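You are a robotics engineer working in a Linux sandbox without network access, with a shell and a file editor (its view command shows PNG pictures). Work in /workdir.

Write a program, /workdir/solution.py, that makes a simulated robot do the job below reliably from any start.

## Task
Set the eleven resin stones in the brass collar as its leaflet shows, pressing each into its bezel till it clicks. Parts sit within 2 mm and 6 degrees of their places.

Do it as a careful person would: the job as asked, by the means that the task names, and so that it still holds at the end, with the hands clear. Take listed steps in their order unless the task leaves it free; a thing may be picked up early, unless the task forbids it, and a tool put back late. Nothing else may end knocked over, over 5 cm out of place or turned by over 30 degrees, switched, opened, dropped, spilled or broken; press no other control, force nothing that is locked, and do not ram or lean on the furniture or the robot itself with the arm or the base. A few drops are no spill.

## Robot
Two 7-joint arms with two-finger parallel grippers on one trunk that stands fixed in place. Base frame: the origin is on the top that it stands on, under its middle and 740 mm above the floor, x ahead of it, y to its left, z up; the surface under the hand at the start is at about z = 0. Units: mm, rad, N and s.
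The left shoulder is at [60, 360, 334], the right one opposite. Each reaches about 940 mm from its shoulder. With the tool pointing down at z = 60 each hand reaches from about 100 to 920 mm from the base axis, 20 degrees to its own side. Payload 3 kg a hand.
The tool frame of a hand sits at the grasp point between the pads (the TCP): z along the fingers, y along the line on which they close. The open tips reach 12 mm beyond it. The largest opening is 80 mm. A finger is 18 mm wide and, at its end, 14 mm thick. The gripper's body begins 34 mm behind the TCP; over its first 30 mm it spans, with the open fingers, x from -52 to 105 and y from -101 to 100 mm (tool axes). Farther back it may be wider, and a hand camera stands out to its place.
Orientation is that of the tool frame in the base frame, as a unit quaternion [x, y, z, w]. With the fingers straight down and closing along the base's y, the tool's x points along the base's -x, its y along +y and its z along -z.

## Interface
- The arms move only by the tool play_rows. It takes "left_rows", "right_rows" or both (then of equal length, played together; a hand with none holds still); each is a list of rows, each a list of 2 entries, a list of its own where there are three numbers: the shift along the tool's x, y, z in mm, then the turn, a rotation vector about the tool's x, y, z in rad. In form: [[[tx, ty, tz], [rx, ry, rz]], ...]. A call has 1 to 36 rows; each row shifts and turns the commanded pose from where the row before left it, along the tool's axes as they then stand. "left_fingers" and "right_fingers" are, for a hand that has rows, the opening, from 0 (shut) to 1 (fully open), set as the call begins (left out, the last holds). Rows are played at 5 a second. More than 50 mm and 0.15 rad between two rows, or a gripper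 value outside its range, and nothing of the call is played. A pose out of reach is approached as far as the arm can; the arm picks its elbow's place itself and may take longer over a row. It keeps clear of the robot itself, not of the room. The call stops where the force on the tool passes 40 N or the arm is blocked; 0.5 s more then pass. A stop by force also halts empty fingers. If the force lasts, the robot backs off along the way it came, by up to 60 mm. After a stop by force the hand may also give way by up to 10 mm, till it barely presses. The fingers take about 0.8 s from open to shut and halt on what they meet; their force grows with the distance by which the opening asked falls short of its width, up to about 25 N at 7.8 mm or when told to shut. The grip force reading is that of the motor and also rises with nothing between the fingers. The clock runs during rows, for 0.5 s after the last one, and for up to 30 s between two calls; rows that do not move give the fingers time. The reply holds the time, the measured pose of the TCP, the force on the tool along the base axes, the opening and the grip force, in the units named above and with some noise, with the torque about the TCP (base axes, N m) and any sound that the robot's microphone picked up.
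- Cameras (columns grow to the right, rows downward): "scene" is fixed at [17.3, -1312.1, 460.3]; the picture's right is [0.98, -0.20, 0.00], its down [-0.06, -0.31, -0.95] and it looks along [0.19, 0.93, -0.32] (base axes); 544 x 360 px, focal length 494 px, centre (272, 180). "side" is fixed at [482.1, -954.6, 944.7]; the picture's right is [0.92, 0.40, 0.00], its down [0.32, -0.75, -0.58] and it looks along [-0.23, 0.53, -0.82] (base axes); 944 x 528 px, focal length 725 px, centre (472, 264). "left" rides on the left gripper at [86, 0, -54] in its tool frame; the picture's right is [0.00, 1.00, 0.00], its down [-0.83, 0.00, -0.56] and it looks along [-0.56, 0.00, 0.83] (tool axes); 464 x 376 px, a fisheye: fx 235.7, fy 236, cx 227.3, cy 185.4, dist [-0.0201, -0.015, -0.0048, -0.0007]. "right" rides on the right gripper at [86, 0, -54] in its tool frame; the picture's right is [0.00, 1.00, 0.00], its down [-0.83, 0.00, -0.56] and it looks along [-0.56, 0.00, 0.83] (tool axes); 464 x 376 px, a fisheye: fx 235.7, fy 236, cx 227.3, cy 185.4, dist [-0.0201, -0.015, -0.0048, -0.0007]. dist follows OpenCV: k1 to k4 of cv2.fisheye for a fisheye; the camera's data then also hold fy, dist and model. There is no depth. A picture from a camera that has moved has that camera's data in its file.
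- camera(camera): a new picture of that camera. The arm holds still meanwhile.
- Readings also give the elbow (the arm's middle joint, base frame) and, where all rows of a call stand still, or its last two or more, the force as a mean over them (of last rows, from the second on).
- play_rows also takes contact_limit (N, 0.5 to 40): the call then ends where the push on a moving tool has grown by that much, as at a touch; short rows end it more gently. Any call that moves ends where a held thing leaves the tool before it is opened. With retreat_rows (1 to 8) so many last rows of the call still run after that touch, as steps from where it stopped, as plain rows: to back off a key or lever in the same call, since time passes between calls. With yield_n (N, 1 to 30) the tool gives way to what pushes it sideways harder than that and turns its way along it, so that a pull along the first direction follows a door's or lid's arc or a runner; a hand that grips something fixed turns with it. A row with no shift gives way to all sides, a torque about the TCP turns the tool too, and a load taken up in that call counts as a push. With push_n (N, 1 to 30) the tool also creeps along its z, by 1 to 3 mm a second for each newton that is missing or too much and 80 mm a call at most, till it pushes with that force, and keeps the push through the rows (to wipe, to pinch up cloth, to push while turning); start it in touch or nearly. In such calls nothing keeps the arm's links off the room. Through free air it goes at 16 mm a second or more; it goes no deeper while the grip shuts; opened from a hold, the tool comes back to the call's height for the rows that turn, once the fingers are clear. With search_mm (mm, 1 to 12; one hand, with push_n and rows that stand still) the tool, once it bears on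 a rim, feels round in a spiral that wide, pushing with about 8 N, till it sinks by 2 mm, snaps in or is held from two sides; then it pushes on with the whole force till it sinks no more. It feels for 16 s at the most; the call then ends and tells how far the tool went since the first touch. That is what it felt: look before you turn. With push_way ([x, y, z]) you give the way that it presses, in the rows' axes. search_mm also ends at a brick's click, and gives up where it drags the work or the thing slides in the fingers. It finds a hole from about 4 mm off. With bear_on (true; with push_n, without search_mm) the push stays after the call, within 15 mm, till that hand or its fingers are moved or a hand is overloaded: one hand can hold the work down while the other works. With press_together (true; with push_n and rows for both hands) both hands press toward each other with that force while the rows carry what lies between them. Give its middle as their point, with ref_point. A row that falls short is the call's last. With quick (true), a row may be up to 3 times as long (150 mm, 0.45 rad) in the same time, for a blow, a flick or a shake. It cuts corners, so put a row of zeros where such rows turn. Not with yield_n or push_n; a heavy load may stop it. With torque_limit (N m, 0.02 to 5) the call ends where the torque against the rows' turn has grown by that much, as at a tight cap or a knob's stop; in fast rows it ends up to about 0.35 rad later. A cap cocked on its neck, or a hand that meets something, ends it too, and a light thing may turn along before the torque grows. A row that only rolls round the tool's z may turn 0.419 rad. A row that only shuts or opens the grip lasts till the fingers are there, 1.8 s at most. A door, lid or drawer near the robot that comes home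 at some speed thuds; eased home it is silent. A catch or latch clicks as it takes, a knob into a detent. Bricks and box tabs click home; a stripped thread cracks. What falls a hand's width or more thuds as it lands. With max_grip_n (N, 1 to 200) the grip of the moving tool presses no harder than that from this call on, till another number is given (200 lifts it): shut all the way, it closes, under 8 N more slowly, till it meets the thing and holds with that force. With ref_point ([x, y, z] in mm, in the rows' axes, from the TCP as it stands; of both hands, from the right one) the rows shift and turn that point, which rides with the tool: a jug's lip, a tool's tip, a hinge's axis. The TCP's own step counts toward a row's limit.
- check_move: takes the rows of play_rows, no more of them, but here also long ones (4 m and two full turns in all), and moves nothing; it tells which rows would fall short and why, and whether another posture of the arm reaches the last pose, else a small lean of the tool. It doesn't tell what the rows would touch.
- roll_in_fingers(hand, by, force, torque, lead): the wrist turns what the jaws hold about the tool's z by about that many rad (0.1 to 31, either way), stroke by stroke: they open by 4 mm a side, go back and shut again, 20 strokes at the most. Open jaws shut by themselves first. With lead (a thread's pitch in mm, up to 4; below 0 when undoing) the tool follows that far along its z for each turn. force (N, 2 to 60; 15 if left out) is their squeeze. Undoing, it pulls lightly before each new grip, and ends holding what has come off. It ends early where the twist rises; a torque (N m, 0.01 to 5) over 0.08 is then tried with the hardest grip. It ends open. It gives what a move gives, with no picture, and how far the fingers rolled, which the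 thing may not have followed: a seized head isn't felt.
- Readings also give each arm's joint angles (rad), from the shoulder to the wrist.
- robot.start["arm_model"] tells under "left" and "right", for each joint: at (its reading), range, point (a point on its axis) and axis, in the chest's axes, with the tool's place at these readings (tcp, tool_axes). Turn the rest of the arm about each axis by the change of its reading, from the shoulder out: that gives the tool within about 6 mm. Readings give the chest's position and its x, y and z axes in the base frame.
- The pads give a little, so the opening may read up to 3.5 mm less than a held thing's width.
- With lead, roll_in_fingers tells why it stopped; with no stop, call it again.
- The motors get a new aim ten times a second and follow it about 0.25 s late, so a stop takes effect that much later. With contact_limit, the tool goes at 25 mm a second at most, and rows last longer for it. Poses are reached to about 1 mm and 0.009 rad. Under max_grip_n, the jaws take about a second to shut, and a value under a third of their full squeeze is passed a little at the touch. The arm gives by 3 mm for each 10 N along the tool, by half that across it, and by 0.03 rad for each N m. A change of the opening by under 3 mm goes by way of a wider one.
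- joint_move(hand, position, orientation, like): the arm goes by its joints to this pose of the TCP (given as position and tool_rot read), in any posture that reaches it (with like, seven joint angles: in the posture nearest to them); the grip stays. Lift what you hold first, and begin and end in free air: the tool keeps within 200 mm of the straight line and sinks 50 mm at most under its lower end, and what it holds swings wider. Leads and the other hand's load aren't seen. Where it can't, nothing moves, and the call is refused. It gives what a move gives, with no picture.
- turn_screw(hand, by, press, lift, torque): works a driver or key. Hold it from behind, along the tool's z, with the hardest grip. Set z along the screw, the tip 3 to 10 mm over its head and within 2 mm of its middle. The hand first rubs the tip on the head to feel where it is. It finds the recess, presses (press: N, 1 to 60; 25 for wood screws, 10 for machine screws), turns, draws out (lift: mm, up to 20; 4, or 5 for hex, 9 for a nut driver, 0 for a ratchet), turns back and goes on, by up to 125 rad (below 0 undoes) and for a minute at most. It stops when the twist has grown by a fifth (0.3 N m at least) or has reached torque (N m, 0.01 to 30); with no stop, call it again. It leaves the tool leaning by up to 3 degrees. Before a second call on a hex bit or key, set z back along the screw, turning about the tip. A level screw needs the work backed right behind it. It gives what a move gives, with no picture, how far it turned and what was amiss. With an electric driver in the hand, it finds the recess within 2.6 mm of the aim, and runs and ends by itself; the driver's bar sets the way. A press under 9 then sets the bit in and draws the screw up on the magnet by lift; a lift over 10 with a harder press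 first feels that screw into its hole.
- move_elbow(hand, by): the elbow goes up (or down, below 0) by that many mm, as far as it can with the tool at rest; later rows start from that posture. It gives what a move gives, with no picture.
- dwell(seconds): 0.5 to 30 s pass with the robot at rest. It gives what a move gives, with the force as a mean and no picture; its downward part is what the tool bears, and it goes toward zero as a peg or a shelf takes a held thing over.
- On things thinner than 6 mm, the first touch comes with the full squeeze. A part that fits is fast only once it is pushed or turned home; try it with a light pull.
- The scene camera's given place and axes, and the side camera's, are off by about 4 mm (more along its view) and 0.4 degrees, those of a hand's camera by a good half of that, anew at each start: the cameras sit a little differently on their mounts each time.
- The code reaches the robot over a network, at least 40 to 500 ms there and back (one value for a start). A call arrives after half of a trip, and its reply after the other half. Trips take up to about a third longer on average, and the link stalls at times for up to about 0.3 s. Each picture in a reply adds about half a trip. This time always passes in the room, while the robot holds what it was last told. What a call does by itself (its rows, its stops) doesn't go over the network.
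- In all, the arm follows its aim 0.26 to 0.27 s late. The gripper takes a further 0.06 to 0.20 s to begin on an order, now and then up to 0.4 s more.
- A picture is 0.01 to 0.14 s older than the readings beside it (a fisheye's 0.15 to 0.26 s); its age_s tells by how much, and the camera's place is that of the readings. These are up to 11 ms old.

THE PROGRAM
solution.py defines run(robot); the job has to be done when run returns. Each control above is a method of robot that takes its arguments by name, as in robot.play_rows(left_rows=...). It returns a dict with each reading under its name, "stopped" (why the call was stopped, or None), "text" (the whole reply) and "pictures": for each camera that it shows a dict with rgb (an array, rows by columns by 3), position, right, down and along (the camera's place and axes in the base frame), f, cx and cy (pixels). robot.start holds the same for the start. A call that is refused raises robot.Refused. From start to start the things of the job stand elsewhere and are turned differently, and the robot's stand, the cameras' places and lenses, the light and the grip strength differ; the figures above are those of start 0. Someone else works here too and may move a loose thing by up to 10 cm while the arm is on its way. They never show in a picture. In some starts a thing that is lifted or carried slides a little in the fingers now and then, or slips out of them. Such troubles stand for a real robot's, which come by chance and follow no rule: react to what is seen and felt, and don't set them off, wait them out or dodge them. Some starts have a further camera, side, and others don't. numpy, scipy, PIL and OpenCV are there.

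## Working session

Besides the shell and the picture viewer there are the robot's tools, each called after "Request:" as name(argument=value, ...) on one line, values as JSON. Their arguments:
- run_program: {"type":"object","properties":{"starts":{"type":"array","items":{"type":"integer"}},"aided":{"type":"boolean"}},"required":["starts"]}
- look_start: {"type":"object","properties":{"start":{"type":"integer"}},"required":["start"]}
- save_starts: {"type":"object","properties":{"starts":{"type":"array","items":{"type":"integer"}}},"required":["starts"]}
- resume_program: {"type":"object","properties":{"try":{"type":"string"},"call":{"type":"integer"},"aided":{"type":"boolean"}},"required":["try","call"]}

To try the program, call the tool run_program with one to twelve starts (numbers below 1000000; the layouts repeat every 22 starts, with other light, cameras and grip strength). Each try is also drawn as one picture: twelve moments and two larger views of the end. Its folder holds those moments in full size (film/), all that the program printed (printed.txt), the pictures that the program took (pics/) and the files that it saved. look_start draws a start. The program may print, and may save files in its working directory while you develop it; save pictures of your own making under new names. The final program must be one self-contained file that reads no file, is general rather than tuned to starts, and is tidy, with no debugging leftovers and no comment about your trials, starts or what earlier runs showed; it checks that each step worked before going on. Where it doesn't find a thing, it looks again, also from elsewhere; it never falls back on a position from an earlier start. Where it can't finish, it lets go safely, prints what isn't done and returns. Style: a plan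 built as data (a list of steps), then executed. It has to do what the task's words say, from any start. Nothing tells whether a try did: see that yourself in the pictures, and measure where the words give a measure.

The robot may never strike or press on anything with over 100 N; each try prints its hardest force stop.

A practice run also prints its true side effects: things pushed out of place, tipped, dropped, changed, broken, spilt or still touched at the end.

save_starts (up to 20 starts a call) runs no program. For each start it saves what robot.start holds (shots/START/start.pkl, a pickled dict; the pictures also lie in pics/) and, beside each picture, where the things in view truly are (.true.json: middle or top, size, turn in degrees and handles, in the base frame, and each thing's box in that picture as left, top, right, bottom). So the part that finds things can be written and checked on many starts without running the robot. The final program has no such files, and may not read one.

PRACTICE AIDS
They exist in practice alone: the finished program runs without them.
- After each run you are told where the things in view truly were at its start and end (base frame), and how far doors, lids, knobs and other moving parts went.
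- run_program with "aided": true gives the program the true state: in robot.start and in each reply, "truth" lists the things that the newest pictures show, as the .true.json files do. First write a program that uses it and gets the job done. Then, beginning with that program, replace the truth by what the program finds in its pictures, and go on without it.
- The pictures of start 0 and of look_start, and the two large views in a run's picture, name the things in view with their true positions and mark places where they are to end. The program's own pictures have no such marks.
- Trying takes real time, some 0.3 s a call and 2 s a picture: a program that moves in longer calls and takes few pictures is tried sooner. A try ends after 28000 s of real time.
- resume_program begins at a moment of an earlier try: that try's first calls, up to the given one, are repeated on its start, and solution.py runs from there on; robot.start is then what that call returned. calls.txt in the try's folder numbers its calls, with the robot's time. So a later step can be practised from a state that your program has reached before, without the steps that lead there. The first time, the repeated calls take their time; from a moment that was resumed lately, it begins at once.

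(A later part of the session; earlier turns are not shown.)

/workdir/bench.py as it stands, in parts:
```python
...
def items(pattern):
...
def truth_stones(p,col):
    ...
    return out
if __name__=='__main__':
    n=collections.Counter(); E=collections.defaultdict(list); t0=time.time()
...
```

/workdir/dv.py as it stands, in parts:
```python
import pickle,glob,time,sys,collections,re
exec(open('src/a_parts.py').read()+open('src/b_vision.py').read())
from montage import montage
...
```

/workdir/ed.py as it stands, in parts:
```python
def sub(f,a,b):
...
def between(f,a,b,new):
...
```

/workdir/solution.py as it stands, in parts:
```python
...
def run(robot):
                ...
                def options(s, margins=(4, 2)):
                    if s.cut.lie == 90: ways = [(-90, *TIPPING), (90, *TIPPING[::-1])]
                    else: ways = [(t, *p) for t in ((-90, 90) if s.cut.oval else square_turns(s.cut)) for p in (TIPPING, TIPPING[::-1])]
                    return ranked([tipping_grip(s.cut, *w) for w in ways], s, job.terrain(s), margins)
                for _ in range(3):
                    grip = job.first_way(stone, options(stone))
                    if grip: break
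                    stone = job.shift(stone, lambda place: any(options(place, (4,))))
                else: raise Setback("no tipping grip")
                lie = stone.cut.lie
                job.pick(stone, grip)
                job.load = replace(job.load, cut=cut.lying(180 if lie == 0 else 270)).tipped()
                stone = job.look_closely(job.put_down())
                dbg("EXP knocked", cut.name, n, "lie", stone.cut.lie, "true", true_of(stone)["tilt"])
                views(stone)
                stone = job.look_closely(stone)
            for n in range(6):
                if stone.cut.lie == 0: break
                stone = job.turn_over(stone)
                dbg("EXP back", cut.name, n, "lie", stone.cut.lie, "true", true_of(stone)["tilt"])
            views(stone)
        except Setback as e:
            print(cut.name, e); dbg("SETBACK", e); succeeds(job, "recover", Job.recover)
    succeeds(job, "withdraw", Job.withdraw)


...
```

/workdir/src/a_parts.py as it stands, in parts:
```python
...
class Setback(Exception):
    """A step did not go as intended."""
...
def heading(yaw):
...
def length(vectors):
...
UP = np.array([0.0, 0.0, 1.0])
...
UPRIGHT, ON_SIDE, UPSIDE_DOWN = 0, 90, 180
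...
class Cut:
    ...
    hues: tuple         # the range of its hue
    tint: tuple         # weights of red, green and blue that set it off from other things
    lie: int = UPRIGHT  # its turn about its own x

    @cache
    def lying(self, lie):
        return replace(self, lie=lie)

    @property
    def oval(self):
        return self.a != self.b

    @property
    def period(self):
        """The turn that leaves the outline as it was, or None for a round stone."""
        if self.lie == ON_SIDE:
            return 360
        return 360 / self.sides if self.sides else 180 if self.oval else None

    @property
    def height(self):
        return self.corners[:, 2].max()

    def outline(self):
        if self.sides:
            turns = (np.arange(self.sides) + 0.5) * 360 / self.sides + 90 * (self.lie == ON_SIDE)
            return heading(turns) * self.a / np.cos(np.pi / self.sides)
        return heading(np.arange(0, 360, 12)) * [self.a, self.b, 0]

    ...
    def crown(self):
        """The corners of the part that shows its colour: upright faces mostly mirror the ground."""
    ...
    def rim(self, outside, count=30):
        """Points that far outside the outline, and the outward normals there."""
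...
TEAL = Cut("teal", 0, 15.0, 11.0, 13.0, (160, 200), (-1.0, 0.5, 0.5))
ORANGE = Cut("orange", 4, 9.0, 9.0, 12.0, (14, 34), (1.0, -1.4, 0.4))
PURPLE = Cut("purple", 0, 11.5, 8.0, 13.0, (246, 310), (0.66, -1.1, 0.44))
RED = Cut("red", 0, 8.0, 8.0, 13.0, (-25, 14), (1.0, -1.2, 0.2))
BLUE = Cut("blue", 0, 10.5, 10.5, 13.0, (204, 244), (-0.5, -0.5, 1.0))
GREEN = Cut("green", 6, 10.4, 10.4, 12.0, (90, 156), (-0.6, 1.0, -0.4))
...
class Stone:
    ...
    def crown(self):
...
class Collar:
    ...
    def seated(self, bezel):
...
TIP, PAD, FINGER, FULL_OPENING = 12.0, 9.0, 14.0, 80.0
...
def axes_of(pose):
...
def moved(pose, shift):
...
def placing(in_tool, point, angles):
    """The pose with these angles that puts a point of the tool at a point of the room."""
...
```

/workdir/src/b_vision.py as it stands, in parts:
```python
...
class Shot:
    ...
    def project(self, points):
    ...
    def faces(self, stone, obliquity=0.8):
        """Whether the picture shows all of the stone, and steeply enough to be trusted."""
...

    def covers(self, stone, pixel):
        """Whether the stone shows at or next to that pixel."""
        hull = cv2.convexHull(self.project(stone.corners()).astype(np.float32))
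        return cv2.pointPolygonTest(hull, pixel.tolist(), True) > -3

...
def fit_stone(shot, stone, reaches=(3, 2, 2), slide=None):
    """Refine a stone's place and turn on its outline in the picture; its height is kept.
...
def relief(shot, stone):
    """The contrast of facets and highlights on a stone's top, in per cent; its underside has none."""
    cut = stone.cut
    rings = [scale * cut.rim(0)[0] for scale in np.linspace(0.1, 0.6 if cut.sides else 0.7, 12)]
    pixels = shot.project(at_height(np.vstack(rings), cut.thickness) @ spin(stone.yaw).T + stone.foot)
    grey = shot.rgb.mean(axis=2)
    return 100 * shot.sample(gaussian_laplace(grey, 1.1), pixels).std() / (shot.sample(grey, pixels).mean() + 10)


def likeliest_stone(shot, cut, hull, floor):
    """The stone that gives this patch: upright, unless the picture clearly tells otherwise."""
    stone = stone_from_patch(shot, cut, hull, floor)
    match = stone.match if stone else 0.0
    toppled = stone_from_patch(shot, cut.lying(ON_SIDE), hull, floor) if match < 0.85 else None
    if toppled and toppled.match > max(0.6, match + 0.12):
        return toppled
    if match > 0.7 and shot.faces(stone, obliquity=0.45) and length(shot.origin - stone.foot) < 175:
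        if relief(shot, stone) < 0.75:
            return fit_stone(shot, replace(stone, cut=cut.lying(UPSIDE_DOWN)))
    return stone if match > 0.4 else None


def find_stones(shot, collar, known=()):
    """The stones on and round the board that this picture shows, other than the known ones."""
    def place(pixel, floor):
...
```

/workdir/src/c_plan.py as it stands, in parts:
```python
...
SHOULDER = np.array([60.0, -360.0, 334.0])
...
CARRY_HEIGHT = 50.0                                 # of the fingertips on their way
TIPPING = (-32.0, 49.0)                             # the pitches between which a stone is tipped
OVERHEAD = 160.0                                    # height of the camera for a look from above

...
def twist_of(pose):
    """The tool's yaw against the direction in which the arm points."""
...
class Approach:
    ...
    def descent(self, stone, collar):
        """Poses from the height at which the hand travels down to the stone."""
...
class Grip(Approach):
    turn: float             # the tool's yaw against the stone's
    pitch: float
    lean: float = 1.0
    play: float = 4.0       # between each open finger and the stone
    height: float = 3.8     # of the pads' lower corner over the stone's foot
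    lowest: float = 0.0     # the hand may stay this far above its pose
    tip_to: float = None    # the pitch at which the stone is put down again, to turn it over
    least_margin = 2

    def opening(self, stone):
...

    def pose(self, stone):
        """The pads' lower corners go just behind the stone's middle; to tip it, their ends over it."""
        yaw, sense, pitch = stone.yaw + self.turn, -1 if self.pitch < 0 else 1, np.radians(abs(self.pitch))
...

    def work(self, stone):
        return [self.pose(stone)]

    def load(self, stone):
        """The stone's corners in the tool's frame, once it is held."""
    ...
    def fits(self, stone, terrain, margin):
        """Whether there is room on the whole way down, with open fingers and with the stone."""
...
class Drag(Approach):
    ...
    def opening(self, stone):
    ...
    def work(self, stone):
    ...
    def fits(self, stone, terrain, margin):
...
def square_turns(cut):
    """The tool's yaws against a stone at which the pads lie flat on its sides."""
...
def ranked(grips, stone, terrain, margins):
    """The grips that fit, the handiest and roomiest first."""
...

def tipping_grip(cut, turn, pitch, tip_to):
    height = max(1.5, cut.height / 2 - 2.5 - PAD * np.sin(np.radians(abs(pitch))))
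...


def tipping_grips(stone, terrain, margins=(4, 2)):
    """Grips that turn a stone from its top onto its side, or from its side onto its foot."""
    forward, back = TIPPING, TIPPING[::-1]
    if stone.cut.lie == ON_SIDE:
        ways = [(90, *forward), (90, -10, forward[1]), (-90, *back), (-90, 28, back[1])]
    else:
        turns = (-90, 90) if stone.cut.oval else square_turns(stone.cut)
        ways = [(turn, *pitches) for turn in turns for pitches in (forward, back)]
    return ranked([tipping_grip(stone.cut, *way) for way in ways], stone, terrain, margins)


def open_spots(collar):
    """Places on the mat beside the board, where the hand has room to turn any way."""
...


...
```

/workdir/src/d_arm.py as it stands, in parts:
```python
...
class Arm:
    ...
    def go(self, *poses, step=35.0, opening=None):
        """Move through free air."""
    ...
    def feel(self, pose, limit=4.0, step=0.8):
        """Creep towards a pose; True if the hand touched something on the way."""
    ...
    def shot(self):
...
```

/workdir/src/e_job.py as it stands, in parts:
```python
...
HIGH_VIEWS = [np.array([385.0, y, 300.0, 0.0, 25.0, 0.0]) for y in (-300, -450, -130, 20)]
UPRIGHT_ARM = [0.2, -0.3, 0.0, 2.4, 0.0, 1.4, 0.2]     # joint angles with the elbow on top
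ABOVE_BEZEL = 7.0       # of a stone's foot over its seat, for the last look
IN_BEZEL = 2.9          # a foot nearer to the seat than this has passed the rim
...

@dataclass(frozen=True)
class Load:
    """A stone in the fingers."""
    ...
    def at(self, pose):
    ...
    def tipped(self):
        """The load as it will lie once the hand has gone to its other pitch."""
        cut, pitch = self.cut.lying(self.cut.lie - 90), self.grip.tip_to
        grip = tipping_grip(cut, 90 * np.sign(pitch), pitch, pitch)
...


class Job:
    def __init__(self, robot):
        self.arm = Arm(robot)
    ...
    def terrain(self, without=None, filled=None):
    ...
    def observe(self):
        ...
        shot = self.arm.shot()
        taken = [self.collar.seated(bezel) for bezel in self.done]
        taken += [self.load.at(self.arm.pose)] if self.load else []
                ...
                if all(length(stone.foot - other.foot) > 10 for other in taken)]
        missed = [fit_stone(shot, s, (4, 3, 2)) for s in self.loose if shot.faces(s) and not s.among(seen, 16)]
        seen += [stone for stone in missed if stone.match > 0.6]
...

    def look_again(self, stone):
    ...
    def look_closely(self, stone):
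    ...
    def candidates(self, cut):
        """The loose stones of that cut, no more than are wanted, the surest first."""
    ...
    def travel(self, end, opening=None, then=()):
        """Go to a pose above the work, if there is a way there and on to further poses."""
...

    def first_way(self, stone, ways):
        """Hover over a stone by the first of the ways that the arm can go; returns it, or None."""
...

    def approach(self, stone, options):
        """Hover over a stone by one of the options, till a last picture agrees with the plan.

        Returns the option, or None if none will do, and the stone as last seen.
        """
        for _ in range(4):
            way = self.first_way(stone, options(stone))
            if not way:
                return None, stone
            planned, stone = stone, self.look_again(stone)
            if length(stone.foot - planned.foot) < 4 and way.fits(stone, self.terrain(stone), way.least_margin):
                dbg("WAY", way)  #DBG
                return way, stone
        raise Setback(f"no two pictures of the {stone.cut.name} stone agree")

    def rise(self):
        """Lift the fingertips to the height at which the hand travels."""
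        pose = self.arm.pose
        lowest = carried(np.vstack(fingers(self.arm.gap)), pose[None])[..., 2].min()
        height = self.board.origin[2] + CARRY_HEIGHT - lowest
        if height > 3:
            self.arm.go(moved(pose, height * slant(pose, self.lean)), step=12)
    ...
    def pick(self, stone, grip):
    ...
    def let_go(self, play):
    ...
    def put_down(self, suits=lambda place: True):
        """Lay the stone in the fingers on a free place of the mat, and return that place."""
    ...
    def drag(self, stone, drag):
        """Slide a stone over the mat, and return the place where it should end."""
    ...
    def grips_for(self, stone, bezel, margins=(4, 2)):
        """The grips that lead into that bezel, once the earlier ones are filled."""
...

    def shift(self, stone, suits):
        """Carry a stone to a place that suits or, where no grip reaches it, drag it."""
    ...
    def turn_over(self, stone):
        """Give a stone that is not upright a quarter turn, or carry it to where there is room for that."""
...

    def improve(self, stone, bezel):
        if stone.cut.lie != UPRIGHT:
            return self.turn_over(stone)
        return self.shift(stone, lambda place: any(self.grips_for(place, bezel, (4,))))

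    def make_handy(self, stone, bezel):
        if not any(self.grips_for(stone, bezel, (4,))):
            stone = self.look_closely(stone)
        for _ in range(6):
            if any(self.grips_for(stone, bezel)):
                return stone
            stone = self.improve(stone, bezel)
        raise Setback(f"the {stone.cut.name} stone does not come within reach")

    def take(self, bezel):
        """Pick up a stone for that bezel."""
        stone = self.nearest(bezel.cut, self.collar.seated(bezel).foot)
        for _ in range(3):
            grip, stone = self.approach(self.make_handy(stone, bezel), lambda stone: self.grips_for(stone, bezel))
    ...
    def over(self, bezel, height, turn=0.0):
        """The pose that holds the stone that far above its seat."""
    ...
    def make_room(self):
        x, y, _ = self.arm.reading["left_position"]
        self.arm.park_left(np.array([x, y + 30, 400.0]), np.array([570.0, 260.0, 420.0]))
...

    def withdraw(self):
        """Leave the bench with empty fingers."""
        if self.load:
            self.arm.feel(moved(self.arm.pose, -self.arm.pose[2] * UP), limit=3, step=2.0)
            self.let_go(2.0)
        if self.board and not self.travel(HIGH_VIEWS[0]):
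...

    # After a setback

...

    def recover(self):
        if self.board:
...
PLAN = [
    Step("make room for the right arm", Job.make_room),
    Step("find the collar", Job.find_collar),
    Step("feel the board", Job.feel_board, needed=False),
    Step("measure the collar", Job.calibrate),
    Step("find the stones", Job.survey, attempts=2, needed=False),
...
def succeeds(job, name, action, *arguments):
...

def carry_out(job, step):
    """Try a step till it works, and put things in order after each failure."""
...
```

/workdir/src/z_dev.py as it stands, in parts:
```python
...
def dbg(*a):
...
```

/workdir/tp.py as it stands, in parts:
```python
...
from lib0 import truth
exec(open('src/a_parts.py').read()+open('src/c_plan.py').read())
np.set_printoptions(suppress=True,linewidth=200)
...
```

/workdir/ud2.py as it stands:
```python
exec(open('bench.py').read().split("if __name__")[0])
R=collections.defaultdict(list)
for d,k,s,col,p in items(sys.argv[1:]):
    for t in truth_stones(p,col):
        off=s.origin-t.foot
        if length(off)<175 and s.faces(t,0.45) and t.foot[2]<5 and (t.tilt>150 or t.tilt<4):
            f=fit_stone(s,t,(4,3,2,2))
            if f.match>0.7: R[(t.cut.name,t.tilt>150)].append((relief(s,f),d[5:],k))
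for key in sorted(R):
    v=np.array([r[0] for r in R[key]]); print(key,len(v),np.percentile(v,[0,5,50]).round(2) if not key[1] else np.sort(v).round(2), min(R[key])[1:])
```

```bash
cd /workdir && python - <<'EOF'
from ed import *
sub('a_parts.py','''    def outline(self):''','''    @property
    def least_relief(self):
        """The contrast, in per cent, that its facets or the highlight on its dome always give."""
        return 0.18 * self.sides if self.sides else 1.7

    def outline(self):''')
sub('b_vision.py','relief(shot, stone) < 0.75','relief(shot, stone) < cut.least_relief')
sub('c_plan.py','''TIPPING = (-32.0, 49.0)                             # the pitches between which a stone is tipped
''','''TIPPED = 49.0                                       # the pitch to which the hand turns a stone over
''')
sub('c_plan.py','''    tip_to: float = None    # the pitch at which the stone is put down again, to turn it over
''','')
between('c_plan.py','''        """The pads' lower corners go just behind''','''    def work(self, stone):
        return [self.pose(stone)]''','''        """The pads' lower corners go just behind the stone's middle, or ahead of it to turn it over."""
        yaw, pitch = stone.yaw + self.turn, np.radians(self.pitch)
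        edge, lead = (PAD, -5.5) if pitch < 0 else (-PAD, min(PAD, 1.1 / np.tan(pitch + 0.01)))
        corner = stone.foot + self.height * UP + lead * heading(yaw)
        return placing([edge, 0, TIP], corner, (yaw, self.pitch, 0))

''')
between('c_plan.py','def tipping_grip(cut','def open_spots(','''def tipping_grips(stone, terrain, margins=(4, 2)):
    """Grips that turn a stone from its side onto its foot, or from its top onto its side."""
    if stone.cut.lie == ON_SIDE:
        return ranked([Grip(90.0, -10, lean=0.0, height=3.0)], stone, terrain, margins)
    turns = (-90, 90) if stone.cut.oval else square_turns(stone.cut)
    grips = ranked([Grip(turn, -32, lean=0.0, height=2.0) for turn in turns], stone, terrain, margins)
    return (grip for grip in grips if abs(twist_of(grip.pose(stone))) > 50)    # else the wrist is at its end


''')
between('e_job.py','''        cut, pitch = self.cut.lying(self.cut.lie - 90)''','class Job:','''        cut, grip = self.cut.lying(self.cut.lie - 90), Grip(90.0, TIPPED, lean=0.0, height=3.0)
        pose = grip.pose(Stone(cut, np.zeros(3), 0.0))
        return Load(cut, grip, -pose[:3] @ axes_of(pose), grip.turn)


''')
sub('e_job.py','"""The load as it will lie once the hand has gone to its other pitch."""','"""The load as it will lie once the hand has turned it over."""')
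sub('e_job.py','''            if length(stone.foot - planned.foot) < 4 and way.fits(stone, self.terrain(stone), way.least_margin):
''','''            unchanged = stone.cut == planned.cut and length(stone.foot - planned.foot) < 4
            if unchanged and way.fits(stone, self.terrain(stone), way.least_margin):
''')
EOF
cat > exp2.py <<'EOF'


def run(robot):
    job = Job(robot); arm = job.arm
    for step in PLAN[:5]:
        carry_out(job, step)
    def true_of(stone):
        T = [t for t in _TRUTH["now"] or [] if t["name"].endswith("stone") and stone.cut.name in t["name"]]
        return min(T, key=lambda t: length(np.array(t["centre"]) - stone.foot)) if T else {"tilt": -1}
    rng = np.random.default_rng(int(robot.start["left_position"][0]))
    for cut in (RED, PURPLE, GREEN, ORANGE, BLUE, TEAL):
        try:
            stone = max(job.candidates(cut), key=lambda s: length(s.foot - SHOULDER))
            stone = job.look_closely(stone)
            for n in range(2):      # knock it over on purpose
                if stone.cut.lie == 180: break
                def options(s, margins=(4, 2)):
                    if s.cut.lie == 90: grips = [Grip(-90.0, -32, lean=0.0, height=2.0)]
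                    else: grips = [Grip(t, -32, lean=0.0, height=1.0) for t in ((-90, 90) if s.cut.oval else square_turns(s.cut))]
                    return (g for g in ranked(grips, s, job.terrain(s), margins) if abs(twist_of(g.pose(s))) > 50)
                for _ in range(3):
                    grip = job.first_way(stone, options(stone))
                    if grip: break
                    stone = job.shift(stone, lambda place: any(options(place, (4,))))
                else: raise Setback("no tipping grip")
                lie = stone.cut.lie
                job.pick(stone, grip)
                job.load = replace(job.load, cut=cut.lying(180 if lie == 0 else 270)).tipped()
                stone = job.look_closely(job.put_down())
                dbg("EXP knocked", cut.name, n, "lie", stone.cut.lie, "true", true_of(stone)["tilt"])
            for n in range(7):
                if stone.cut.lie == 0: break
                stone = job.turn_over(stone)
                dbg("EXP back", cut.name, n, "lie", stone.cut.lie, "true", true_of(stone)["tilt"])
        except Setback as e:
            print(cut.name, e); dbg("SETBACK", e); succeeds(job, "recover", Job.recover)
    succeeds(job, "withdraw", Job.withdraw)
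EOF
./mkexp.sh
```

```text
(no output)
```

Request:
run_program(starts=[30,34], aided=true)

```text
start 30: the program ran to its end; ended at 1246 s after 655 calls; force stops 0; side effects: none; picture: runs/028_start30/film.png
truly, at the start (base frame, mm): oval teal stone middle [277.0, -625.0, 6.0], turned -56.0 degrees; square orange stone middle [148.0, -276.0, 6.0], turned -76.0 degrees; square orange stone middle [310.0, -580.0, 6.0], turned -109.0 degrees; oval purple stone middle [278.0, -538.0, 6.0], turned -12.0 degrees; oval purple stone middle [364.0, -245.0, 6.0], turned -114.0 degrees; round red stone middle [214.0, -462.0, 6.0], turned -93.0 degrees; round red stone middle [321.0, -235.0, 6.0], turned -106.0 degrees; round blue stone middle [185.0, -333.0, 6.0], turned -86.0 degrees; round blue stone middle [186.0, -575.0, 6.0], turned -80.0 degrees; six-sided green stone middle [394.0, -180.0, 6.0], turned -42.0 degrees; six-sided green stone middle [180.0, -193.0, 6.0], turned -52.0 degrees; blue thread spool middle [475.0, 90.0, 18.0], turned -90.0 degrees; comb bar middle [365.0, -50.0, 10.0], turned -90.0 degrees; warp roller middle [373.0, 10.0, 12.0], turned -90.0 degrees; vial stopper middle [95.0, -814.0, 9.0], turned 90.0 degrees; orange bead vial middle [170.0, -785.0, 23.0], turned -90.0 degrees
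truly, at the end (base frame, mm): oval teal stone middle [346.0, -563.0, 6.0], turned -66.0 degrees; square orange stone middle [148.0, -276.0, 6.0], turned -76.0 degrees; square orange stone middle [282.0, -588.0, 9.0], turned -176.0 degrees; oval purple stone middle [278.0, -538.0, 6.0], turned -12.0 degrees; oval purple stone middle [279.0, -167.0, 6.0], turned 151.0 degrees; round red stone middle [214.0, -462.0, 6.0], turned -93.0 degrees; round red stone middle [330.0, -201.0, 6.0], turned 9.0 degrees; round blue stone middle [185.0, -333.0, 6.0], turned -86.0 degrees; round blue stone middle [382.0, -600.0, 6.0], turned -110.0 degrees; six-sided green stone middle [360.0, -125.0, 6.0], turned 110.0 degrees; six-sided green stone middle [180.0, -193.0, 6.0], turned -52.0 degrees; brass collar middle [358.0, -390.0, 23.0], turned -90.0 degrees; collar leaflet middle [589.0, -404.0, 133.0], turned -88.0 degrees; loom leaflet middle [614.0, 205.0, 133.0], turned -90.0 degrees; comb bar middle [365.0, -50.0, 10.0], turned -90.0 degrees; white bead pot middle [475.0, 263.0, 16.0], turned -90.0 degrees
orange there is no place for the orange stone

start 34: the program ran to its end; ended at 1138 s after 720 calls; force stops 0; side effects: stone on the floor; picture: runs/028_start34/film.png
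truly, at the start (base frame, mm): oval teal stone middle [178.0, -612.0, 6.0], turned -9.0 degrees; square orange stone middle [177.0, -351.0, 6.0], turned -55.0 degrees; square orange stone middle [216.0, -497.0, 6.0], turned -163.0 degrees; oval purple stone middle [348.0, -559.0, 6.0], turned -60.0 degrees; oval purple stone middle [116.0, -207.0, 6.0], turned -154.0 degrees; round red stone middle [159.0, -537.0, 6.0], turned -73.0 degrees; round red stone middle [470.0, -174.0, 6.0], turned -110.0 degrees; round blue stone middle [319.0, -204.0, 6.0], turned -87.0 degrees; round blue stone middle [305.0, -657.0, 6.0], turned -100.0 degrees; six-sided green stone middle [363.0, -240.0, 6.0], turned -76.0 degrees; six-sided green stone middle [278.0, -172.0, 6.0], turned -18.0 degrees; vial stopper middle [95.0, -814.0, 9.0], turned 90.0 degrees; orange bead vial middle [170.0, -785.0, 23.0], turned -90.0 degrees; green bead vial middle [170.0, -845.0, 23.0], turned -90.0 degrees; vial stopper middle [95.0, -870.0, 9.0], turned 90.0 degrees; blue thread spool middle [475.0, 90.0, 18.0], turned -90.0 degrees
truly, at the end (base frame, mm): oval teal stone middle [366.0, -220.0, 6.0], turned 73.0 degrees; square orange stone middle [177.0, -351.0, 6.0], turned -55.0 degrees; square orange stone middle [343.0, -742.0, -734.0], turned -152.0 degrees; oval purple stone middle [383.0, -605.0, 6.0], turned -105.0 degrees; oval purple stone middle [116.0, -207.0, 6.0], turned -154.0 degrees; round red stone middle [159.0, -537.0, 6.0], turned -73.0 degrees; round red stone middle [380.0, -145.0, 6.0], turned -37.0 degrees; round blue stone middle [319.0, -204.0, 6.0], turned -87.0 degrees; round blue stone middle [290.0, -614.0, 6.0], turned -129.0 degrees; six-sided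 green stone middle [324.0, -557.0, 6.0], turned -155.0 degrees; six-sided green stone middle [278.0, -172.0, 6.0], turned -18.0 degrees; brass collar middle [358.0, -390.0, 23.0], turned -90.0 degrees; collar leaflet middle [604.0, -365.0, 133.0], turned -89.0 degrees; loom leaflet middle [614.0, 205.0, 133.0], turned -90.0 degrees; comb bar middle [365.0, -50.0, 10.0], turned -90.0 degrees; white bead pot middle [475.0, 263.0, 16.0], turned -90.0 degrees
red no tipping grip
orange there is no place for the orange stone
recover: there is no place for the orange stone
```

```bash
cd /workdir && for d in runs/028*; do echo $d; grep -n "EXP\|SETBACK\|Traceback" $d/log.txt | cut -c1-150; done; python sm.py 028 | grep maxq3
```

```text
runs/028_start30
76:EXP knocked red 0 lie 0 true 134
97:EXP knocked red 1 lie 0 true 170
163:EXP knocked purple 0 lie 90 true 91
207:EXP knocked purple 1 lie 0 true 170
235:EXP knocked green 0 lie 180 true 180
258:EXP back green 0 lie 180 true 180
278:EXP back green 1 lie 90 true 90
296:EXP back green 2 lie 90 true 90
319:EXP back green 3 lie 90 true 90
339:EXP back green 4 lie 0 true 0
388:EXP knocked orange 0 lie 180 true 180
444:SETBACK there is no place for the orange stone
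524:EXP knocked blue 0 lie 180 true 172
544:EXP back blue 0 lie 90 true 91
565:EXP back blue 1 lie 0 true 0
613:EXP knocked teal 0 lie 90 true 92
655:EXP knocked teal 1 lie 180 true 172
679:EXP back teal 0 lie 180 true 172
700:EXP back teal 1 lie 90 true 90
720:EXP back teal 2 lie 0 true 0
runs/028_start34
128:SETBACK no tipping grip
189:EXP knocked purple 0 lie 90 true 91
231:EXP knocked purple 1 lie 180 true 171
255:EXP back purple 0 lie 180 true 171
276:EXP back purple 1 lie 0 true 0
302:EXP knocked green 0 lie 180 true 180
331:EXP back green 0 lie 90 true 90
352:EXP back green 1 lie 0 true 0
415:EXP knocked orange 0 lie 180 true 180
444:EXP back orange 0 lie 180 true -1
469:EXP back orange 1 lie 180 true 180
524:SETBACK there is no place for the orange stone
573:SETBACK there is no place for the orange stone
599:EXP knocked blue 0 lie 90 true 92
643:EXP knocked blue 1 lie 180 true 172
665:EXP back blue 0 lie 90 true 92
686:EXP back blue 1 lie 0 true 0
711:EXP knocked teal 0 lie 180 true 172
734:EXP back teal 0 lie 180 true 172
754:EXP back teal 1 lie 90 true 90
779:EXP back teal 2 lie 90 true 90
800:EXP back teal 3 lie 0 true 0
028_start30 set 0 search 0 twist 0 press 0 drag 2 grips 8 refused 3 maxq3 1.2 real time 757
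028_start34 set 0 search 0 twist 0 press 0 drag 3 grips 9 refused 0 maxq3 1.3 real time 786
```

```bash
cd /workdir && sed -n '469,600p' runs/028_start34/log.txt | grep -v "rows=1 \|picture" | cut -c1-175 | head -90; echo; sed -n '405,470p' runs/028_start30/log.txt | grep -v "rows=1 \|picture" | cut -c1-175
```

```text
EXP back orange 1 lie 180 true 180
  #413 rows=23 fingers=0.33 t668 [ 266.7 -565.9   66.5   46.1  -32.1   -0.2] F[ 0.2 -0.4  0.1] g26.1 q3 -0.4 
  #414 rows=2 t669 [ 267.1 -566.1   29.9   46.2  -32.1   -0.1] F[-0.6 -0.8  0. ] g26.1 q3 -0.4 
  #415 rows=2 t670 [ 267.6 -567.1   33.2   45.7  -32.1   -0. ] F[0.1 0.  0.2] g26.1 q3 -0.4 
  #416 rows=9 contact_limit=5 t672 [ 266.6 -566.3   19.2   45.6  -31.6   -0.1] F[ 0.6 -0.4 -0.1] g26.1 q3 -0.3 
  #417 rows=4 fingers=0.0 t674 [ 266.6 -566.3   19.2   46.2  -31.6    0.1] F[-0.1  0.1  0.2] g17.2 q3 -0.3 
  #418 rows=5 t676 [ 266.4 -566.1   66.3   46.2  -31.6    0.1] F[ 0.   0.1 -0.4] g17.2 q3 -0.4 
  #420 rows=26 t682 [ 285.5 -558.4   66.4  -41.6   49.     0.3] F[-0.3  0.  -0.3] g17.2 q3 -0.6 
saw ['te[ 178.  -613.2]85/0.98', 're[ 158.9 -537.9]-0/0.92'] of 13
  #424 rows=6 t686 [ 284.4 -558.6   66.   -61.5   48.9   -0.1] F[0.1 0.1 0. ] g17.2 q3 -0.6 
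saw ['re[ 158.7 -538. ]-4/0.96'] of 13
  #428 rows=11 t691 [ 279.6 -560.2   65.4 -121.1   48.8   -0.2] F[-0.1 -0.1 -0. ] g17.2 q3 -0.7 
saw ['gr[ 325.1 -557.8]55/0.98', 'pu[ 382.7 -605.3]155/0.67'] of 13
  #432 rows=7 t695 [ 381.6 -559.4   68.4  -91.6   49.     0.2] F[0.7 0.2 0. ] g17.2 q3 -0.5 
saw [] of 14
  #436 rows=6 t700 [ 381.1 -560.1   64.7 -111.2   49.     0. ] F[ 0.1  0.1 -0.1] g17.2 q3 -0.5 
saw [] of 14
  #440 rows=12 t705 [ 285.3 -577.4   65.8  -44.1   49.    -0.1] F[ 0.  -0.2 -0.5] g17.2 q3 -0.6 
saw ['re[ 158.9 -537.6]-1/0.96', 'te[ 178. -613.]85/0.92'] of 14
  #444 rows=11 t711 [ 281.  -580.8   66.3 -104.1   48.7    0.1] F[0.3 0.  0.2] g17.2 q3 -0.6 
saw ['re[ 158.2 -537.9]-1/0.98', 'gr[ 325. -558.]-4/0.98'] of 13
  #448 rows=6 t714 [ 279.7 -579.3   65.7 -124.3   49.3   -0.3] F[ 0.1 -0.  -0.3] g17.2 q3 -0.7 
saw ['gr[ 325.1 -557.6]55/0.96', 'pu[ 380.6 -605.7]155/0.60'] of 13
  #452 rows=12 t720 [ 364.1 -558.5   65.9  -53.1   49.     0.1] F[-0.1  0.1  0.1] g17.2 q3 -0.5 
saw [] of 13
  #456 rows=6 t724 [ 384.1 -579.3   66.2  -73.6   48.9    0.1] F[ 0.  -0.4 -0.3] g17.2 q3 -0.5 
saw ['gr[ 325.1 -558. ]56/1.00'] of 13
  #460 rows=6 t728 [ 381.5 -579.5   65.4  -93.9   49.    -0. ] F[0.  0.4 0.1] g17.2 q3 -0.5 
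saw ['gr[ 324.8 -557.8]55/1.00'] of 13
  #464 rows=6 t732 [ 380.4 -579.5   66.6 -113.9   48.9    0.2] F[-0.1 -0.1 -0. ] g17.2 q3 -0.5 
saw [] of 13
SETBACK there is no place for the orange stone
  #468 rows=13 t737 [ 286.1 -558.4   66.8  -41.5   49.1    0.3] F[-0.4 -0.  -0.1] g17.2 q3 -0.5 
saw ['te[ 178.1 -613.3]85/0.98', 're[ 159. -538.]-0/0.90'] of 14
  #472 rows=6 t742 [ 284.7 -559.9   66.2  -61.1   49.1   -0.2] F[ 0.2  0.  -0. ] g17.2 q3 -0.6 
saw ['re[ 158.5 -538. ]-4/0.88'] of 14
  #476 rows=11 t748 [ 279.4 -558.9   65.2 -121.5   48.9    0. ] F[-0.1 -0.2  0.1] g17.2 q3 -0.6 
saw ['gr[ 325.2 -557.7]56/0.96', 'pu[ 381.8 -605.5]151/0.71'] of 13
  #480 rows=13 t753 [ 285.1 -578.3   65.7  -44.3   49.2    0. ] F[-0.2 -0.5 -0.1] g17.2 q3 -0.6 
saw ['te[ 177.8 -613.3]86/0.92', 're[ 158.6 -537.9]-11/0.88'] of 13
  #484 rows=11 t758 [ 280.8 -580.5   66.2 -104.2   48.9   -0.1] F[-0.1 -0.2 -0.1] g17.2 q3 -0.6 
saw ['re[ 158.  -537.5]2/0.98', 'gr[ 325.1 -557.7]55/0.98'] of 13
  #488 rows=6 t762 [ 279.9 -578.9   66.3 -124.2   49.2    0.4] F[ 0.1  0.2 -0.2] g17.2 q3 -0.6 
saw ['gr[ 324.8 -557.7]55/0.98', 'pu[ 383.3 -606.3]167/0.73'] of 13
  #492 rows=4 t766 [ 299.7 -577.4   66.3 -121.7   48.9   -0.2] F[0.6 0.1 0.2] g17.2 q3 -0.6 
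saw ['gr[ 325.3 -557.8]56/0.88', 'pu[ 383.7 -606.1]164/0.83'] of 14
  #496 rows=16 t772 [ 344.4 -127.9   64.6  -40.    49.2    0.1] F[0.4 0.5 0.1] g17.2 q3 0.0 
saw ['gr[ 278.4 -173.7]10/0.98'] of 15
  #500 rows=15 t778 [ 284.7 -223.3   67.3   51.3   49.1   -0.2] F[ 0.1 -0.2  0.2] g17.2 q3 0.1 
saw [] of 16
  #504 rows=6 t782 [ 282.7 -221.4   65.7   70.9   49.1    0.2] F[0.2 0.  0.1] g17.2 q3 0.1 
saw [] of 16
  #508 rows=6 t786 [ 281.6 -222.5   65.9   91.3   48.9   -0. ] F[-0.1  0.2 -0.2] g17.2 q3 0.1 
saw [] of 15
  #512 rows=6 t790 [ 279.8 -222.4   66.8  111.1   49.1   -0.1] F[-0.1 -0.3  0.1] g17.2 q3 0.2 
saw ['or[ 285.5 -234.2]22/0.52'] of 15
SETBACK there is no place for the orange stone
  #516 rows=27 t798 [ 322.6 -674.9   69.7  -50.2   24.9   -0. ] F[ 0.3 -0.6  0. ] g17.2 q3 -0.6 
saw ['bl[ 306.  -658.4]-3/1.00', 'te[ 177.7 -612.9]85/0.88', 'gr[ 324.8 -558. ]54/0.85', 'pu[ 382.6 -606.3]178/0.71'] of 13
look blue [ 306.  -658.4    1.3] minus truth [ 1.  -1.4  1.3] 0.00 1.00
  #520 rows=19 fingers=0.36 t805 [ 309.2 -655.8   66.7 -117.2  -32.     0.2] F[-0.1 -0.2 -0.3] g29.4 q3 -1.0 heard: thud
  #521 rows=3 t806 [ 307.8 -654.9   30.8 -117.4  -32.1   -0.4] F[-0.6 -0.5  0.8] g29.4 q3 -0.8 
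  #522 rows=8 contact_limit=5 t808 [ 306.8 -654.9   17.9 -117.   -31.7   -0.1] F[-0.1  0.7 -0.4] g29.4 q3 -0.7 
  #523 rows=2 t810 [ 308.3 -654.    17.6 -117.3  -32.     0.3] F[ 0.3 -0.5 -0.3] g29.4 q3 -0.8 
  #524 rows=4 fingers=0.0 t811 [ 308.3 -654.    17.6 -117.3  -32.     0.3] F[ 0.1 -0.1  0.1] g19.2 q3 -0.8 
  #525 rows=6 t813 [ 308.7 -652.5   66.6 -117.3  -32.     0.3] F[0.8 0.3 0. ] g19.2 q3 -1.0 
  #526 by=200 t815 [ 308.8 -653.    66.5 -117.4  -31.9    0.3] F[-0.4  0.2 -0.4] g19.2 q3 -1.2 right hand out of reach, approached as far as the arm can: row 1
  #528 rows=32 t822 [ 285.9 -635.3   65.6   28.9   49.3    0. ] F[-0.3 -0.3  0.1] g19.2 q3 0.4 
saw ['te[ 178.1 -612.7]85/0.90'] of 12
  #531 rows=4 t825 [ 285.7 -632.9   29.9   29.    49.    -0. ] F[0.2 0.5 0.2] g19.2 q3 0.3 
  #532 rows=14 contact_limit=3 t829 [ 286.1 -633.7   17.4   29.    49.    -0. ] F[ 0.6 -0.4 -0.3] g19.2 q3 0.4 
  #533 rows=4 fingers=0.36 t830 [ 286.  -633.7   17.3   29.    49.    -0. ] F[ 0.2 -0.1  0.2] g29.0 q3 0.4 
  #534 rows=6 t832 [ 285.8 -633.3   65.4   29.    49.    -0. ] F[ 0.6  0.3 -0.2] g29.0 q3 0.4 
  #536 rows=17 t837 [ 297.3 -654.6   70.7  -51.2   24.8    0. ] F[-0.2  0.3 -0.1] g29.0 q3 0.3 
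saw ['bl90[ 278.4 -638.1]121/0.98', 'te[ 177.9 -612.7]84/0.92', 'pu90[ 381.1 -606.9]355/0.79', 'gr[ 324.1 -558.2]57/0.62'] of 13
look blue [ 278.4 -638.1    1.3] minus truth [ 0.4 -1.1 -2.7] -5.05 0.98 lie 90 tilt 92
EXP knocked blue 0 lie 90 true 92
  #540 rows=6 fingers=0.24 t841 [ 282.1 -644.5   65.2  -59.2   10.     0.1] F[ 0.2 -0.2  0. ] g19.2 q3 0.3 

saw ['pu[ 278.8 -539.6]80/0.96'] of 12
  #365 rows=6 t721 [ 360.3 -579.6   66.6 -115.6   48.9    0.2] F[ 0.1 -0.1 -0.4] g17.0 q3 -0.7 
saw [] of 12
  #369 rows=13 t727 [ 345.4 -577.7   66.2  -37.6   49.1    0. ] F[ 0.1 -0.2  0.3] g17.0 q3 -0.6 
saw ['pu[ 279.1 -539.5]79/0.98', 'te[ 277.6 -626.6]34/0.94'] of 14
  #373 rows=6 t732 [ 344.8 -578.6   65.7  -57.5   49.1   -0.2] F[ 0.1 -0.2 -0.1] g17.0 q3 -0.6 
saw ['pu[ 279.  -539.6]78/0.94'] of 14
  #377 rows=6 t738 [ 343.1 -580.3   65.2  -77.3   49.     0.2] F[-0.3 -0.1 -0.1] g17.0 q3 -0.7 
saw ['pu[ 279.2 -539.3]80/0.98'] of 14
  #381 rows=6 t743 [ 341.4 -580.    66.1  -97.2   49.     0.2] F[-0.2 -0.1  0.1] g17.0 q3 -0.7 
saw ['pu[ 279.  -539.5]79/0.94'] of 14
  #385 rows=9 t749 [ 365.1 -558.4   66.5  -53.3   49.3    0.2] F[ 0.3 -0.2  0.2] g17.0 q3 -0.6 
saw ['pu[ 279.  -539.7]79/0.90'] of 14
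  #389 rows=6 t754 [ 363.1 -560.7   65.9  -72.6   48.7   -0.1] F[ 0.1 -0.1 -0.2] g17.0 q3 -0.6 
saw ['pu[ 278.9 -539.4]79/0.85'] of 15
  #393 rows=6 t759 [ 362.4 -559.9   65.8  -93.    49.1   -0. ] F[0.  0.1 0.1] g17.0 q3 -0.7 
saw ['pu[ 278.8 -539.9]80/0.98'] of 15
  #397 rows=6 t764 [ 360.  -558.7   65.4 -112.9   48.7   -0.2] F[ 0.1  0.3 -0.1] g17.0 q3 -0.7 
saw [] of 15
SETBACK there is no place for the orange stone
  #401 rows=22 t773 [ 345.2 -633.7   65.3   35.7   48.8    0. ] F[ 0.2 -0.4  0.2] g17.0 q3 -0.7 
saw ['te[ 278.1 -626.2]33/1.00'] of 16
  #405 rows=4 t780 [ 326.7 -633.1   65.3   33.7   48.8   -0. ] F[-0.5 -0.2 -0.3] g17.0 q3 -0.7 
saw ['te[ 278.  -626.2]34/1.00'] of 17
  #409 rows=15 t787 [ 383.5 -221.1   64.5   82.5   49.2    0.1] F[-0.1  0.3  0.1] g17.0 q3 -0.3 
saw [] of 18
  #413 rows=6 t792 [ 380.7 -221.7   66.3  102.7   48.9    0.3] F[-0.4  0.2 -0.3] g17.0 q3 -0.3 
saw [] of 18
  #417 rows=6 t797 [ 363.  -221.9   66.1   84.1   48.9   -0.5] F[-0.2  0.3  0.3] g17.0 q3 -0.2 
saw [] of 19
  #421 rows=6 t802 [ 360.3 -222.2   65.8  103.6   49.1    0.1] F[0.  0.1 0.3] g17.0 q3 -0.2 
saw [] of 19
  #425 rows=10 t808 [ 285.9 -223.5   66.5   51.5   49.     0.4] F[-0.3  0.1  0.2] g17.0 q3 -0.2 
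```

```bash
cd /workdir && sed -n '40,128p' runs/028_start34/log.txt | grep  "look\|WAY\|check\|SETB" | cut -c1-175; cat > ud3.py <<'EOF'
exec(open('bench.py').read().split("if __name__")[0])
T=[]
for d,k,s,col,p in items(sys.argv[1:]):
    for t in truth_stones(p,col):
        if length(s.origin-t.foot)<175 and s.faces(t,0.45) and t.foot[2]<5 and t.tilt>120 and t.cut.name in('red','purple'):
            f=fit_stone(s,t,(4,3,2,2)); c=s.project(f.foot+[0,0,8]); r=22
            im=cv2.resize(cv2.getRectSubPix(np.ascontiguousarray(p['rgb'][...,::-1]),(2*r,2*r),(float(c[0]),float(c[1]))),None,fx=4,fy=4,interpolation=cv2.INTER_CUBIC)
            cv2.putText(im,f"{t.tilt} {relief(s,f):.1f} m{f.match:.2f}",(2,14),0,0.5,(0,255,255),1); T.append(im)
T+=[T[0]*0]*(-len(T)%7)
cv2.imwrite('v/a.png',np.vstack([np.hstack(T[i:i+7]) for i in range(0,len(T),7)]))
EOF
OMP_NUM_THREADS=1 python ud3.py 028 021
```

```text
look red [ 471.3 -175.     1.3] minus truth [ 1.3 -1.   1.3] 0.00 1.00
look red [ 471.2 -174.6    1.3] minus truth [ 1.2 -0.6  1.3] 0.00 0.85
WAY Drag(offset=array([-47.6, -18.5,  27.9, 109.2,  30. ,   0. ]), shift=array([-11.3,  11.3,   0. ]), height=np.float64(12.963564955187943), lean=1.0)
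look red [ 461.  -162.6    1.3] minus truth [ 1.  -0.6  1.3] 0.00 0.81
look red [ 457.7 -163.4    1.3] minus truth [-2.3 -1.4  1.3] -60.66 0.69 lie 90 tilt 0
look red [ 458.3 -163.1    1.3] minus truth [-1.7 -1.1  1.3] 0.00 0.62
look red [ 457.8 -164.2    1.3] minus truth [-2.2 -2.2  1.3] 131.24 0.69 lie 90 tilt 0
look red [ 461.2 -162.6    1.3] minus truth [ 1.2 -0.6  1.3] 0.00 0.81
look red [ 461.1 -162.9    1.3] minus truth [ 1.1 -0.9  1.3] 0.00 0.83
WAY Drag(offset=array([-48.5, -16. ,  27.9, 106.2,  30. ,   0. ]), shift=array([-16.,   0.,   0.]), height=np.float64(12.963564955187943), lean=1.0)
look red [ 444.7 -160.8    1.3] minus truth [ 0.7 -0.8  1.3] 0.00 0.83
look red [ 444.7 -161.1    1.3] minus truth [ 0.7 -1.1  1.3] 0.00 0.90
WAY Grip(turn=np.float64(-20.0), pitch=20, lean=1.0, play=3.0, height=3.0, lowest=0.0)
look red [ 381.3 -146.     1.3] minus truth [ 1.3 -1.   1.3] 0.00 0.92
SETBACK no tipping grip
```

View /workdir/v/a.png

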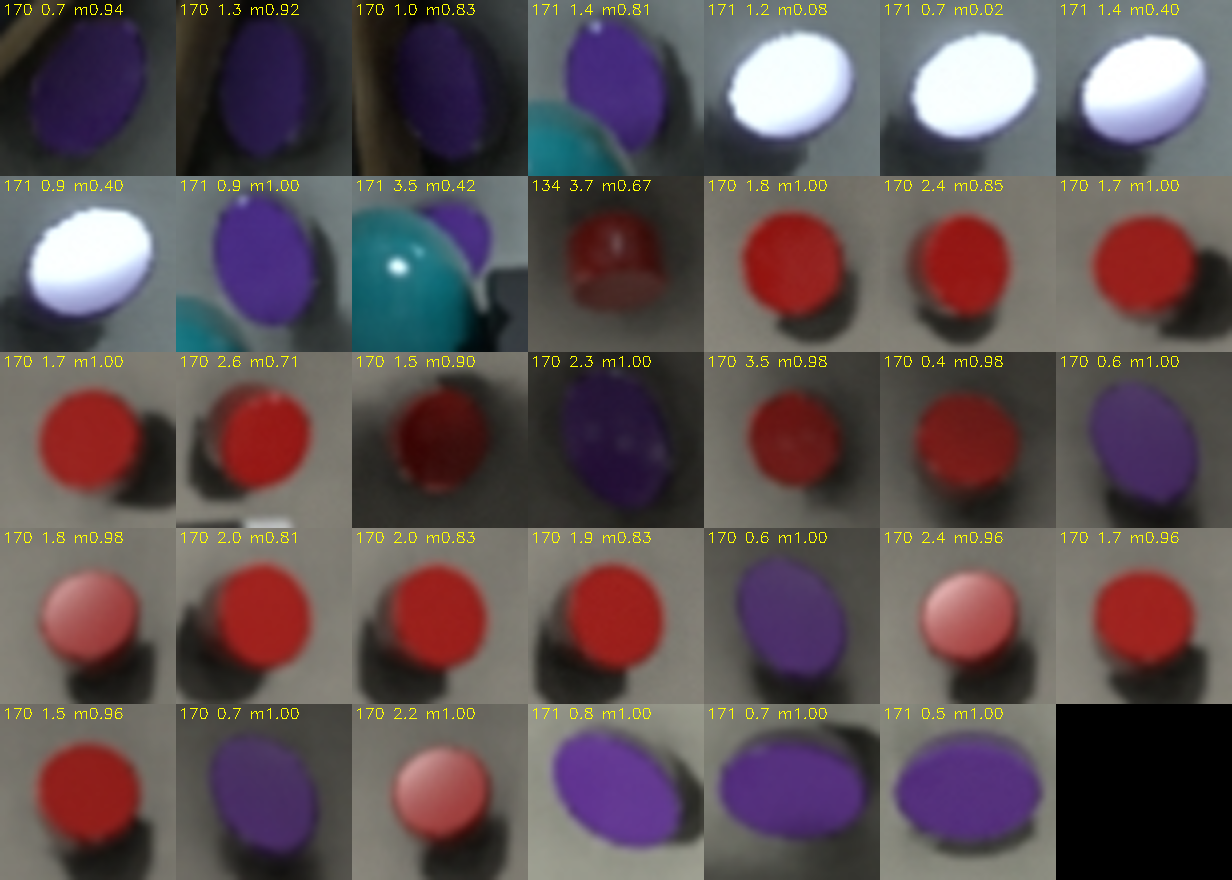

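```bash
cd /workdir && python - <<'EOF'
from ed import *
sub('b_vision.py','''    rings = [scale * cut.rim(0)[0] for scale in np.linspace(0.1, 0.6 if cut.sides else 0.7, 12)]
''','''    rings = [scale * cut.rim(0)[0] for scale in np.linspace(0.1, 1 - 3.7 / cut.b, 12)]
''')
sub('b_vision.py','''    def covers(self, stone, pixel):
        """Whether the stone shows at or next to that pixel."""''','''    def covers(self, stone, pixel, slack=3):
        """Whether the stone shows within slack of that pixel."""''')
sub('b_vision.py','True) > -3','True) > -slack')
between('e_job.py','''        taken = [self.collar.seated(bezel) for bezel in self.done]''','''        missed = [''','''        seated = [self.collar.seated(bezel) for bezel in self.done]
        seen = [stone for stone in find_stones(shot, self.board, seated)
                if all(length(stone.foot - other.foot) > 10 for other in seated)]
        if self.load:
            held = self.load.at(self.arm.pose)
            seen = [s for s in seen if not shot.covers(held, shot.project(s.crown().mean(axis=0)), slack=15)]
''')
between('e_job.py','    def first_way(self','    def rise(self):','''    def approach(self, stone, options):
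        """Hover over a stone by one of the options, till a last picture agrees with the plan.

        Returns the option, or None if none will do, and the stone as last seen.
        """
        for _ in range(4):
            for way in itertools.islice(options(stone), 15):
                if self.travel(way.descent(stone, self.board)[0], way.opening(stone), way.work(stone)):
                    break
            else:
                return None, stone
            self.lean, planned = way.lean, stone
            if way.pose(stone)[4] > OBLIQUE_PITCH:
                stone = self.look_again(stone)
            unchanged = stone.cut == planned.cut and length(stone.foot - planned.foot) < 4
            if unchanged and way.fits(stone, self.terrain(stone), way.least_margin):
                dbg("WAY", way)  #DBG
                return way, stone
        raise Setback(f"no two pictures of the {stone.cut.name} stone agree")

''')
sub('e_job.py','''ABOVE_BEZEL = 7.0 ''','''OBLIQUE_PITCH = 15.0    # below this pitch the camera sees a stone under the fingers too obliquely
ABOVE_BEZEL = 7.0 ''')
between('e_job.py','    def shift(self, stone, suits):','    def make_handy(','''    def improve(self, stone, bezel):
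        """Turn a stone over if it is not upright; else carry it to a better place or, at worst, drag it."""
        def suits(place):
            if place.cut.lie != UPRIGHT:
                return any(tipping_grips(place, self.terrain(), (4,)))
            return any(self.grips_for(place, bezel, (4,)))

        for options in (tipping_grips, rough_grips, drags):
            way, stone = self.approach(stone, lambda stone: options(stone, self.terrain(stone)))
            if way and options is drags:
                return self.look_closely(self.drag(stone, way))
            if way:
                self.pick(stone, way)
                self.load = self.load.tipped() if options is tipping_grips else self.load
                return self.look_closely(self.put_down(suits))
        raise Setback(f"the {stone.cut.name} stone lies out of the hand's reach")

''')
sub('c_plan.py','''    if stone.cut.lie == ON_SIDE:
        return ranked([Grip(90.0''','''    if stone.cut.lie == UPRIGHT:
        return ()
    if stone.cut.lie == ON_SIDE:
        return ranked([Grip(90.0''')
between('e_job.py','    def withdraw(self):','    # After a setback','''    def withdraw(self):
        if self.board and not self.travel(HIGH_VIEWS[0]):
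            self.arm.go(moved(self.arm.pose, 60 * UP))

''')
between('e_job.py','    def recover(self):','@dataclass(frozen=True)\nclass Step','''    def lay_down(self):
        """Lower the stone in the fingers onto whatever is below, and let go."""
        if self.load:
            self.arm.feel(moved(self.arm.pose, -self.arm.pose[2] * UP), limit=3, step=2.0)
            self.lean = 0.0
            self.let_go(2.0)


''')
between('e_job.py','def carry_out(job, step):','def run(robot):','''def recover(job):
    """Get the fingers empty and the hand clear, and see where the stones are now."""
    if not any(succeeds(job, "empty the hand", Job.empty_hand) for _ in range(3)):
        succeeds(job, "lay the stone down", Job.lay_down)
    succeeds(job, "look round", Job.survey)


def carry_out(job, step):
    """Try a step till it works, and put things in order after each failure."""
    for _ in range(step.attempts):
        dbg("=====", step.name, _)  #DBG
        if succeeds(job, step.name, step.action, *step.arguments):
            return True
        if job.board:
            recover(job)
    return False


''')
EOF
OMP_NUM_THREADS=1 python ud2.py 028 027 026 025 024 021 016; sed -n '/# After a setback/,/^class Step/p' src/e_job.py
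```

```text
('blue', False) 162 [1.99 4.47 8.74] ('024_start34', 24)
('blue', True) 6 [0.23 0.24 0.37 0.4  0.57 1.18] ('028_start34', 95)
('green', False) 199 [1.23 1.61 2.59] ('028_start34', 53)
('green', True) 13 [0.29 0.36 0.37 0.38 0.42 0.43 0.51 0.53 0.6  0.76 0.97 1.19 1.52] ('028_start30', 32)
('orange', False) 257 [0.91 1.08 1.97] ('021_start30', 54)
('orange', True) 9 [0.16 0.27 0.29 0.32 0.33 0.48 0.67 0.8  1.12] ('028_start30', 47)
('purple', False) 303 [0.77 1.17 4.38] ('027_start28', 65)
('purple', True) 12 [0.24 0.25 0.26 0.36 0.44 0.45 0.46 0.53 0.64 0.66 0.74 2.43] ('028_start34', 34)
('red', False) 217 [2.05 3.71 7.79] ('016_start41', 19)
('red', True) 16 [0.27 0.34 0.41 0.49 0.63 0.7  0.75 0.92 0.96 1.04 1.5  1.7  1.83 1.83 1.96 2.43] ('028_start30', 36)
('teal', False) 89 [1.5  1.97 4.31] ('021_start37', 81)
('teal', True) 16 [0.2  0.21 0.29 0.31 0.33 0.34 0.34 0.38 0.38 0.38 0.42 0.49 0.72 0.98 1.11 1.81] ('028_start30', 92)
    # After a setback

    def empty_hand(self):
        if self.load and self.arm.gap < 8:
            self.load = None
        if not self.load:
            self.arm.set_fingers(self.arm.gap + 4)
        self.rise()
        if self.load:
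            self.put_down()

    def lay_down(self):
        """Lower the stone in the fingers onto whatever is below, and let go."""
        if self.load:
            self.arm.feel(moved(self.arm.pose, -self.arm.pose[2] * UP), limit=3, step=2.0)
            self.lean = 0.0
            self.let_go(2.0)


@dataclass(frozen=True)
class Step:
```

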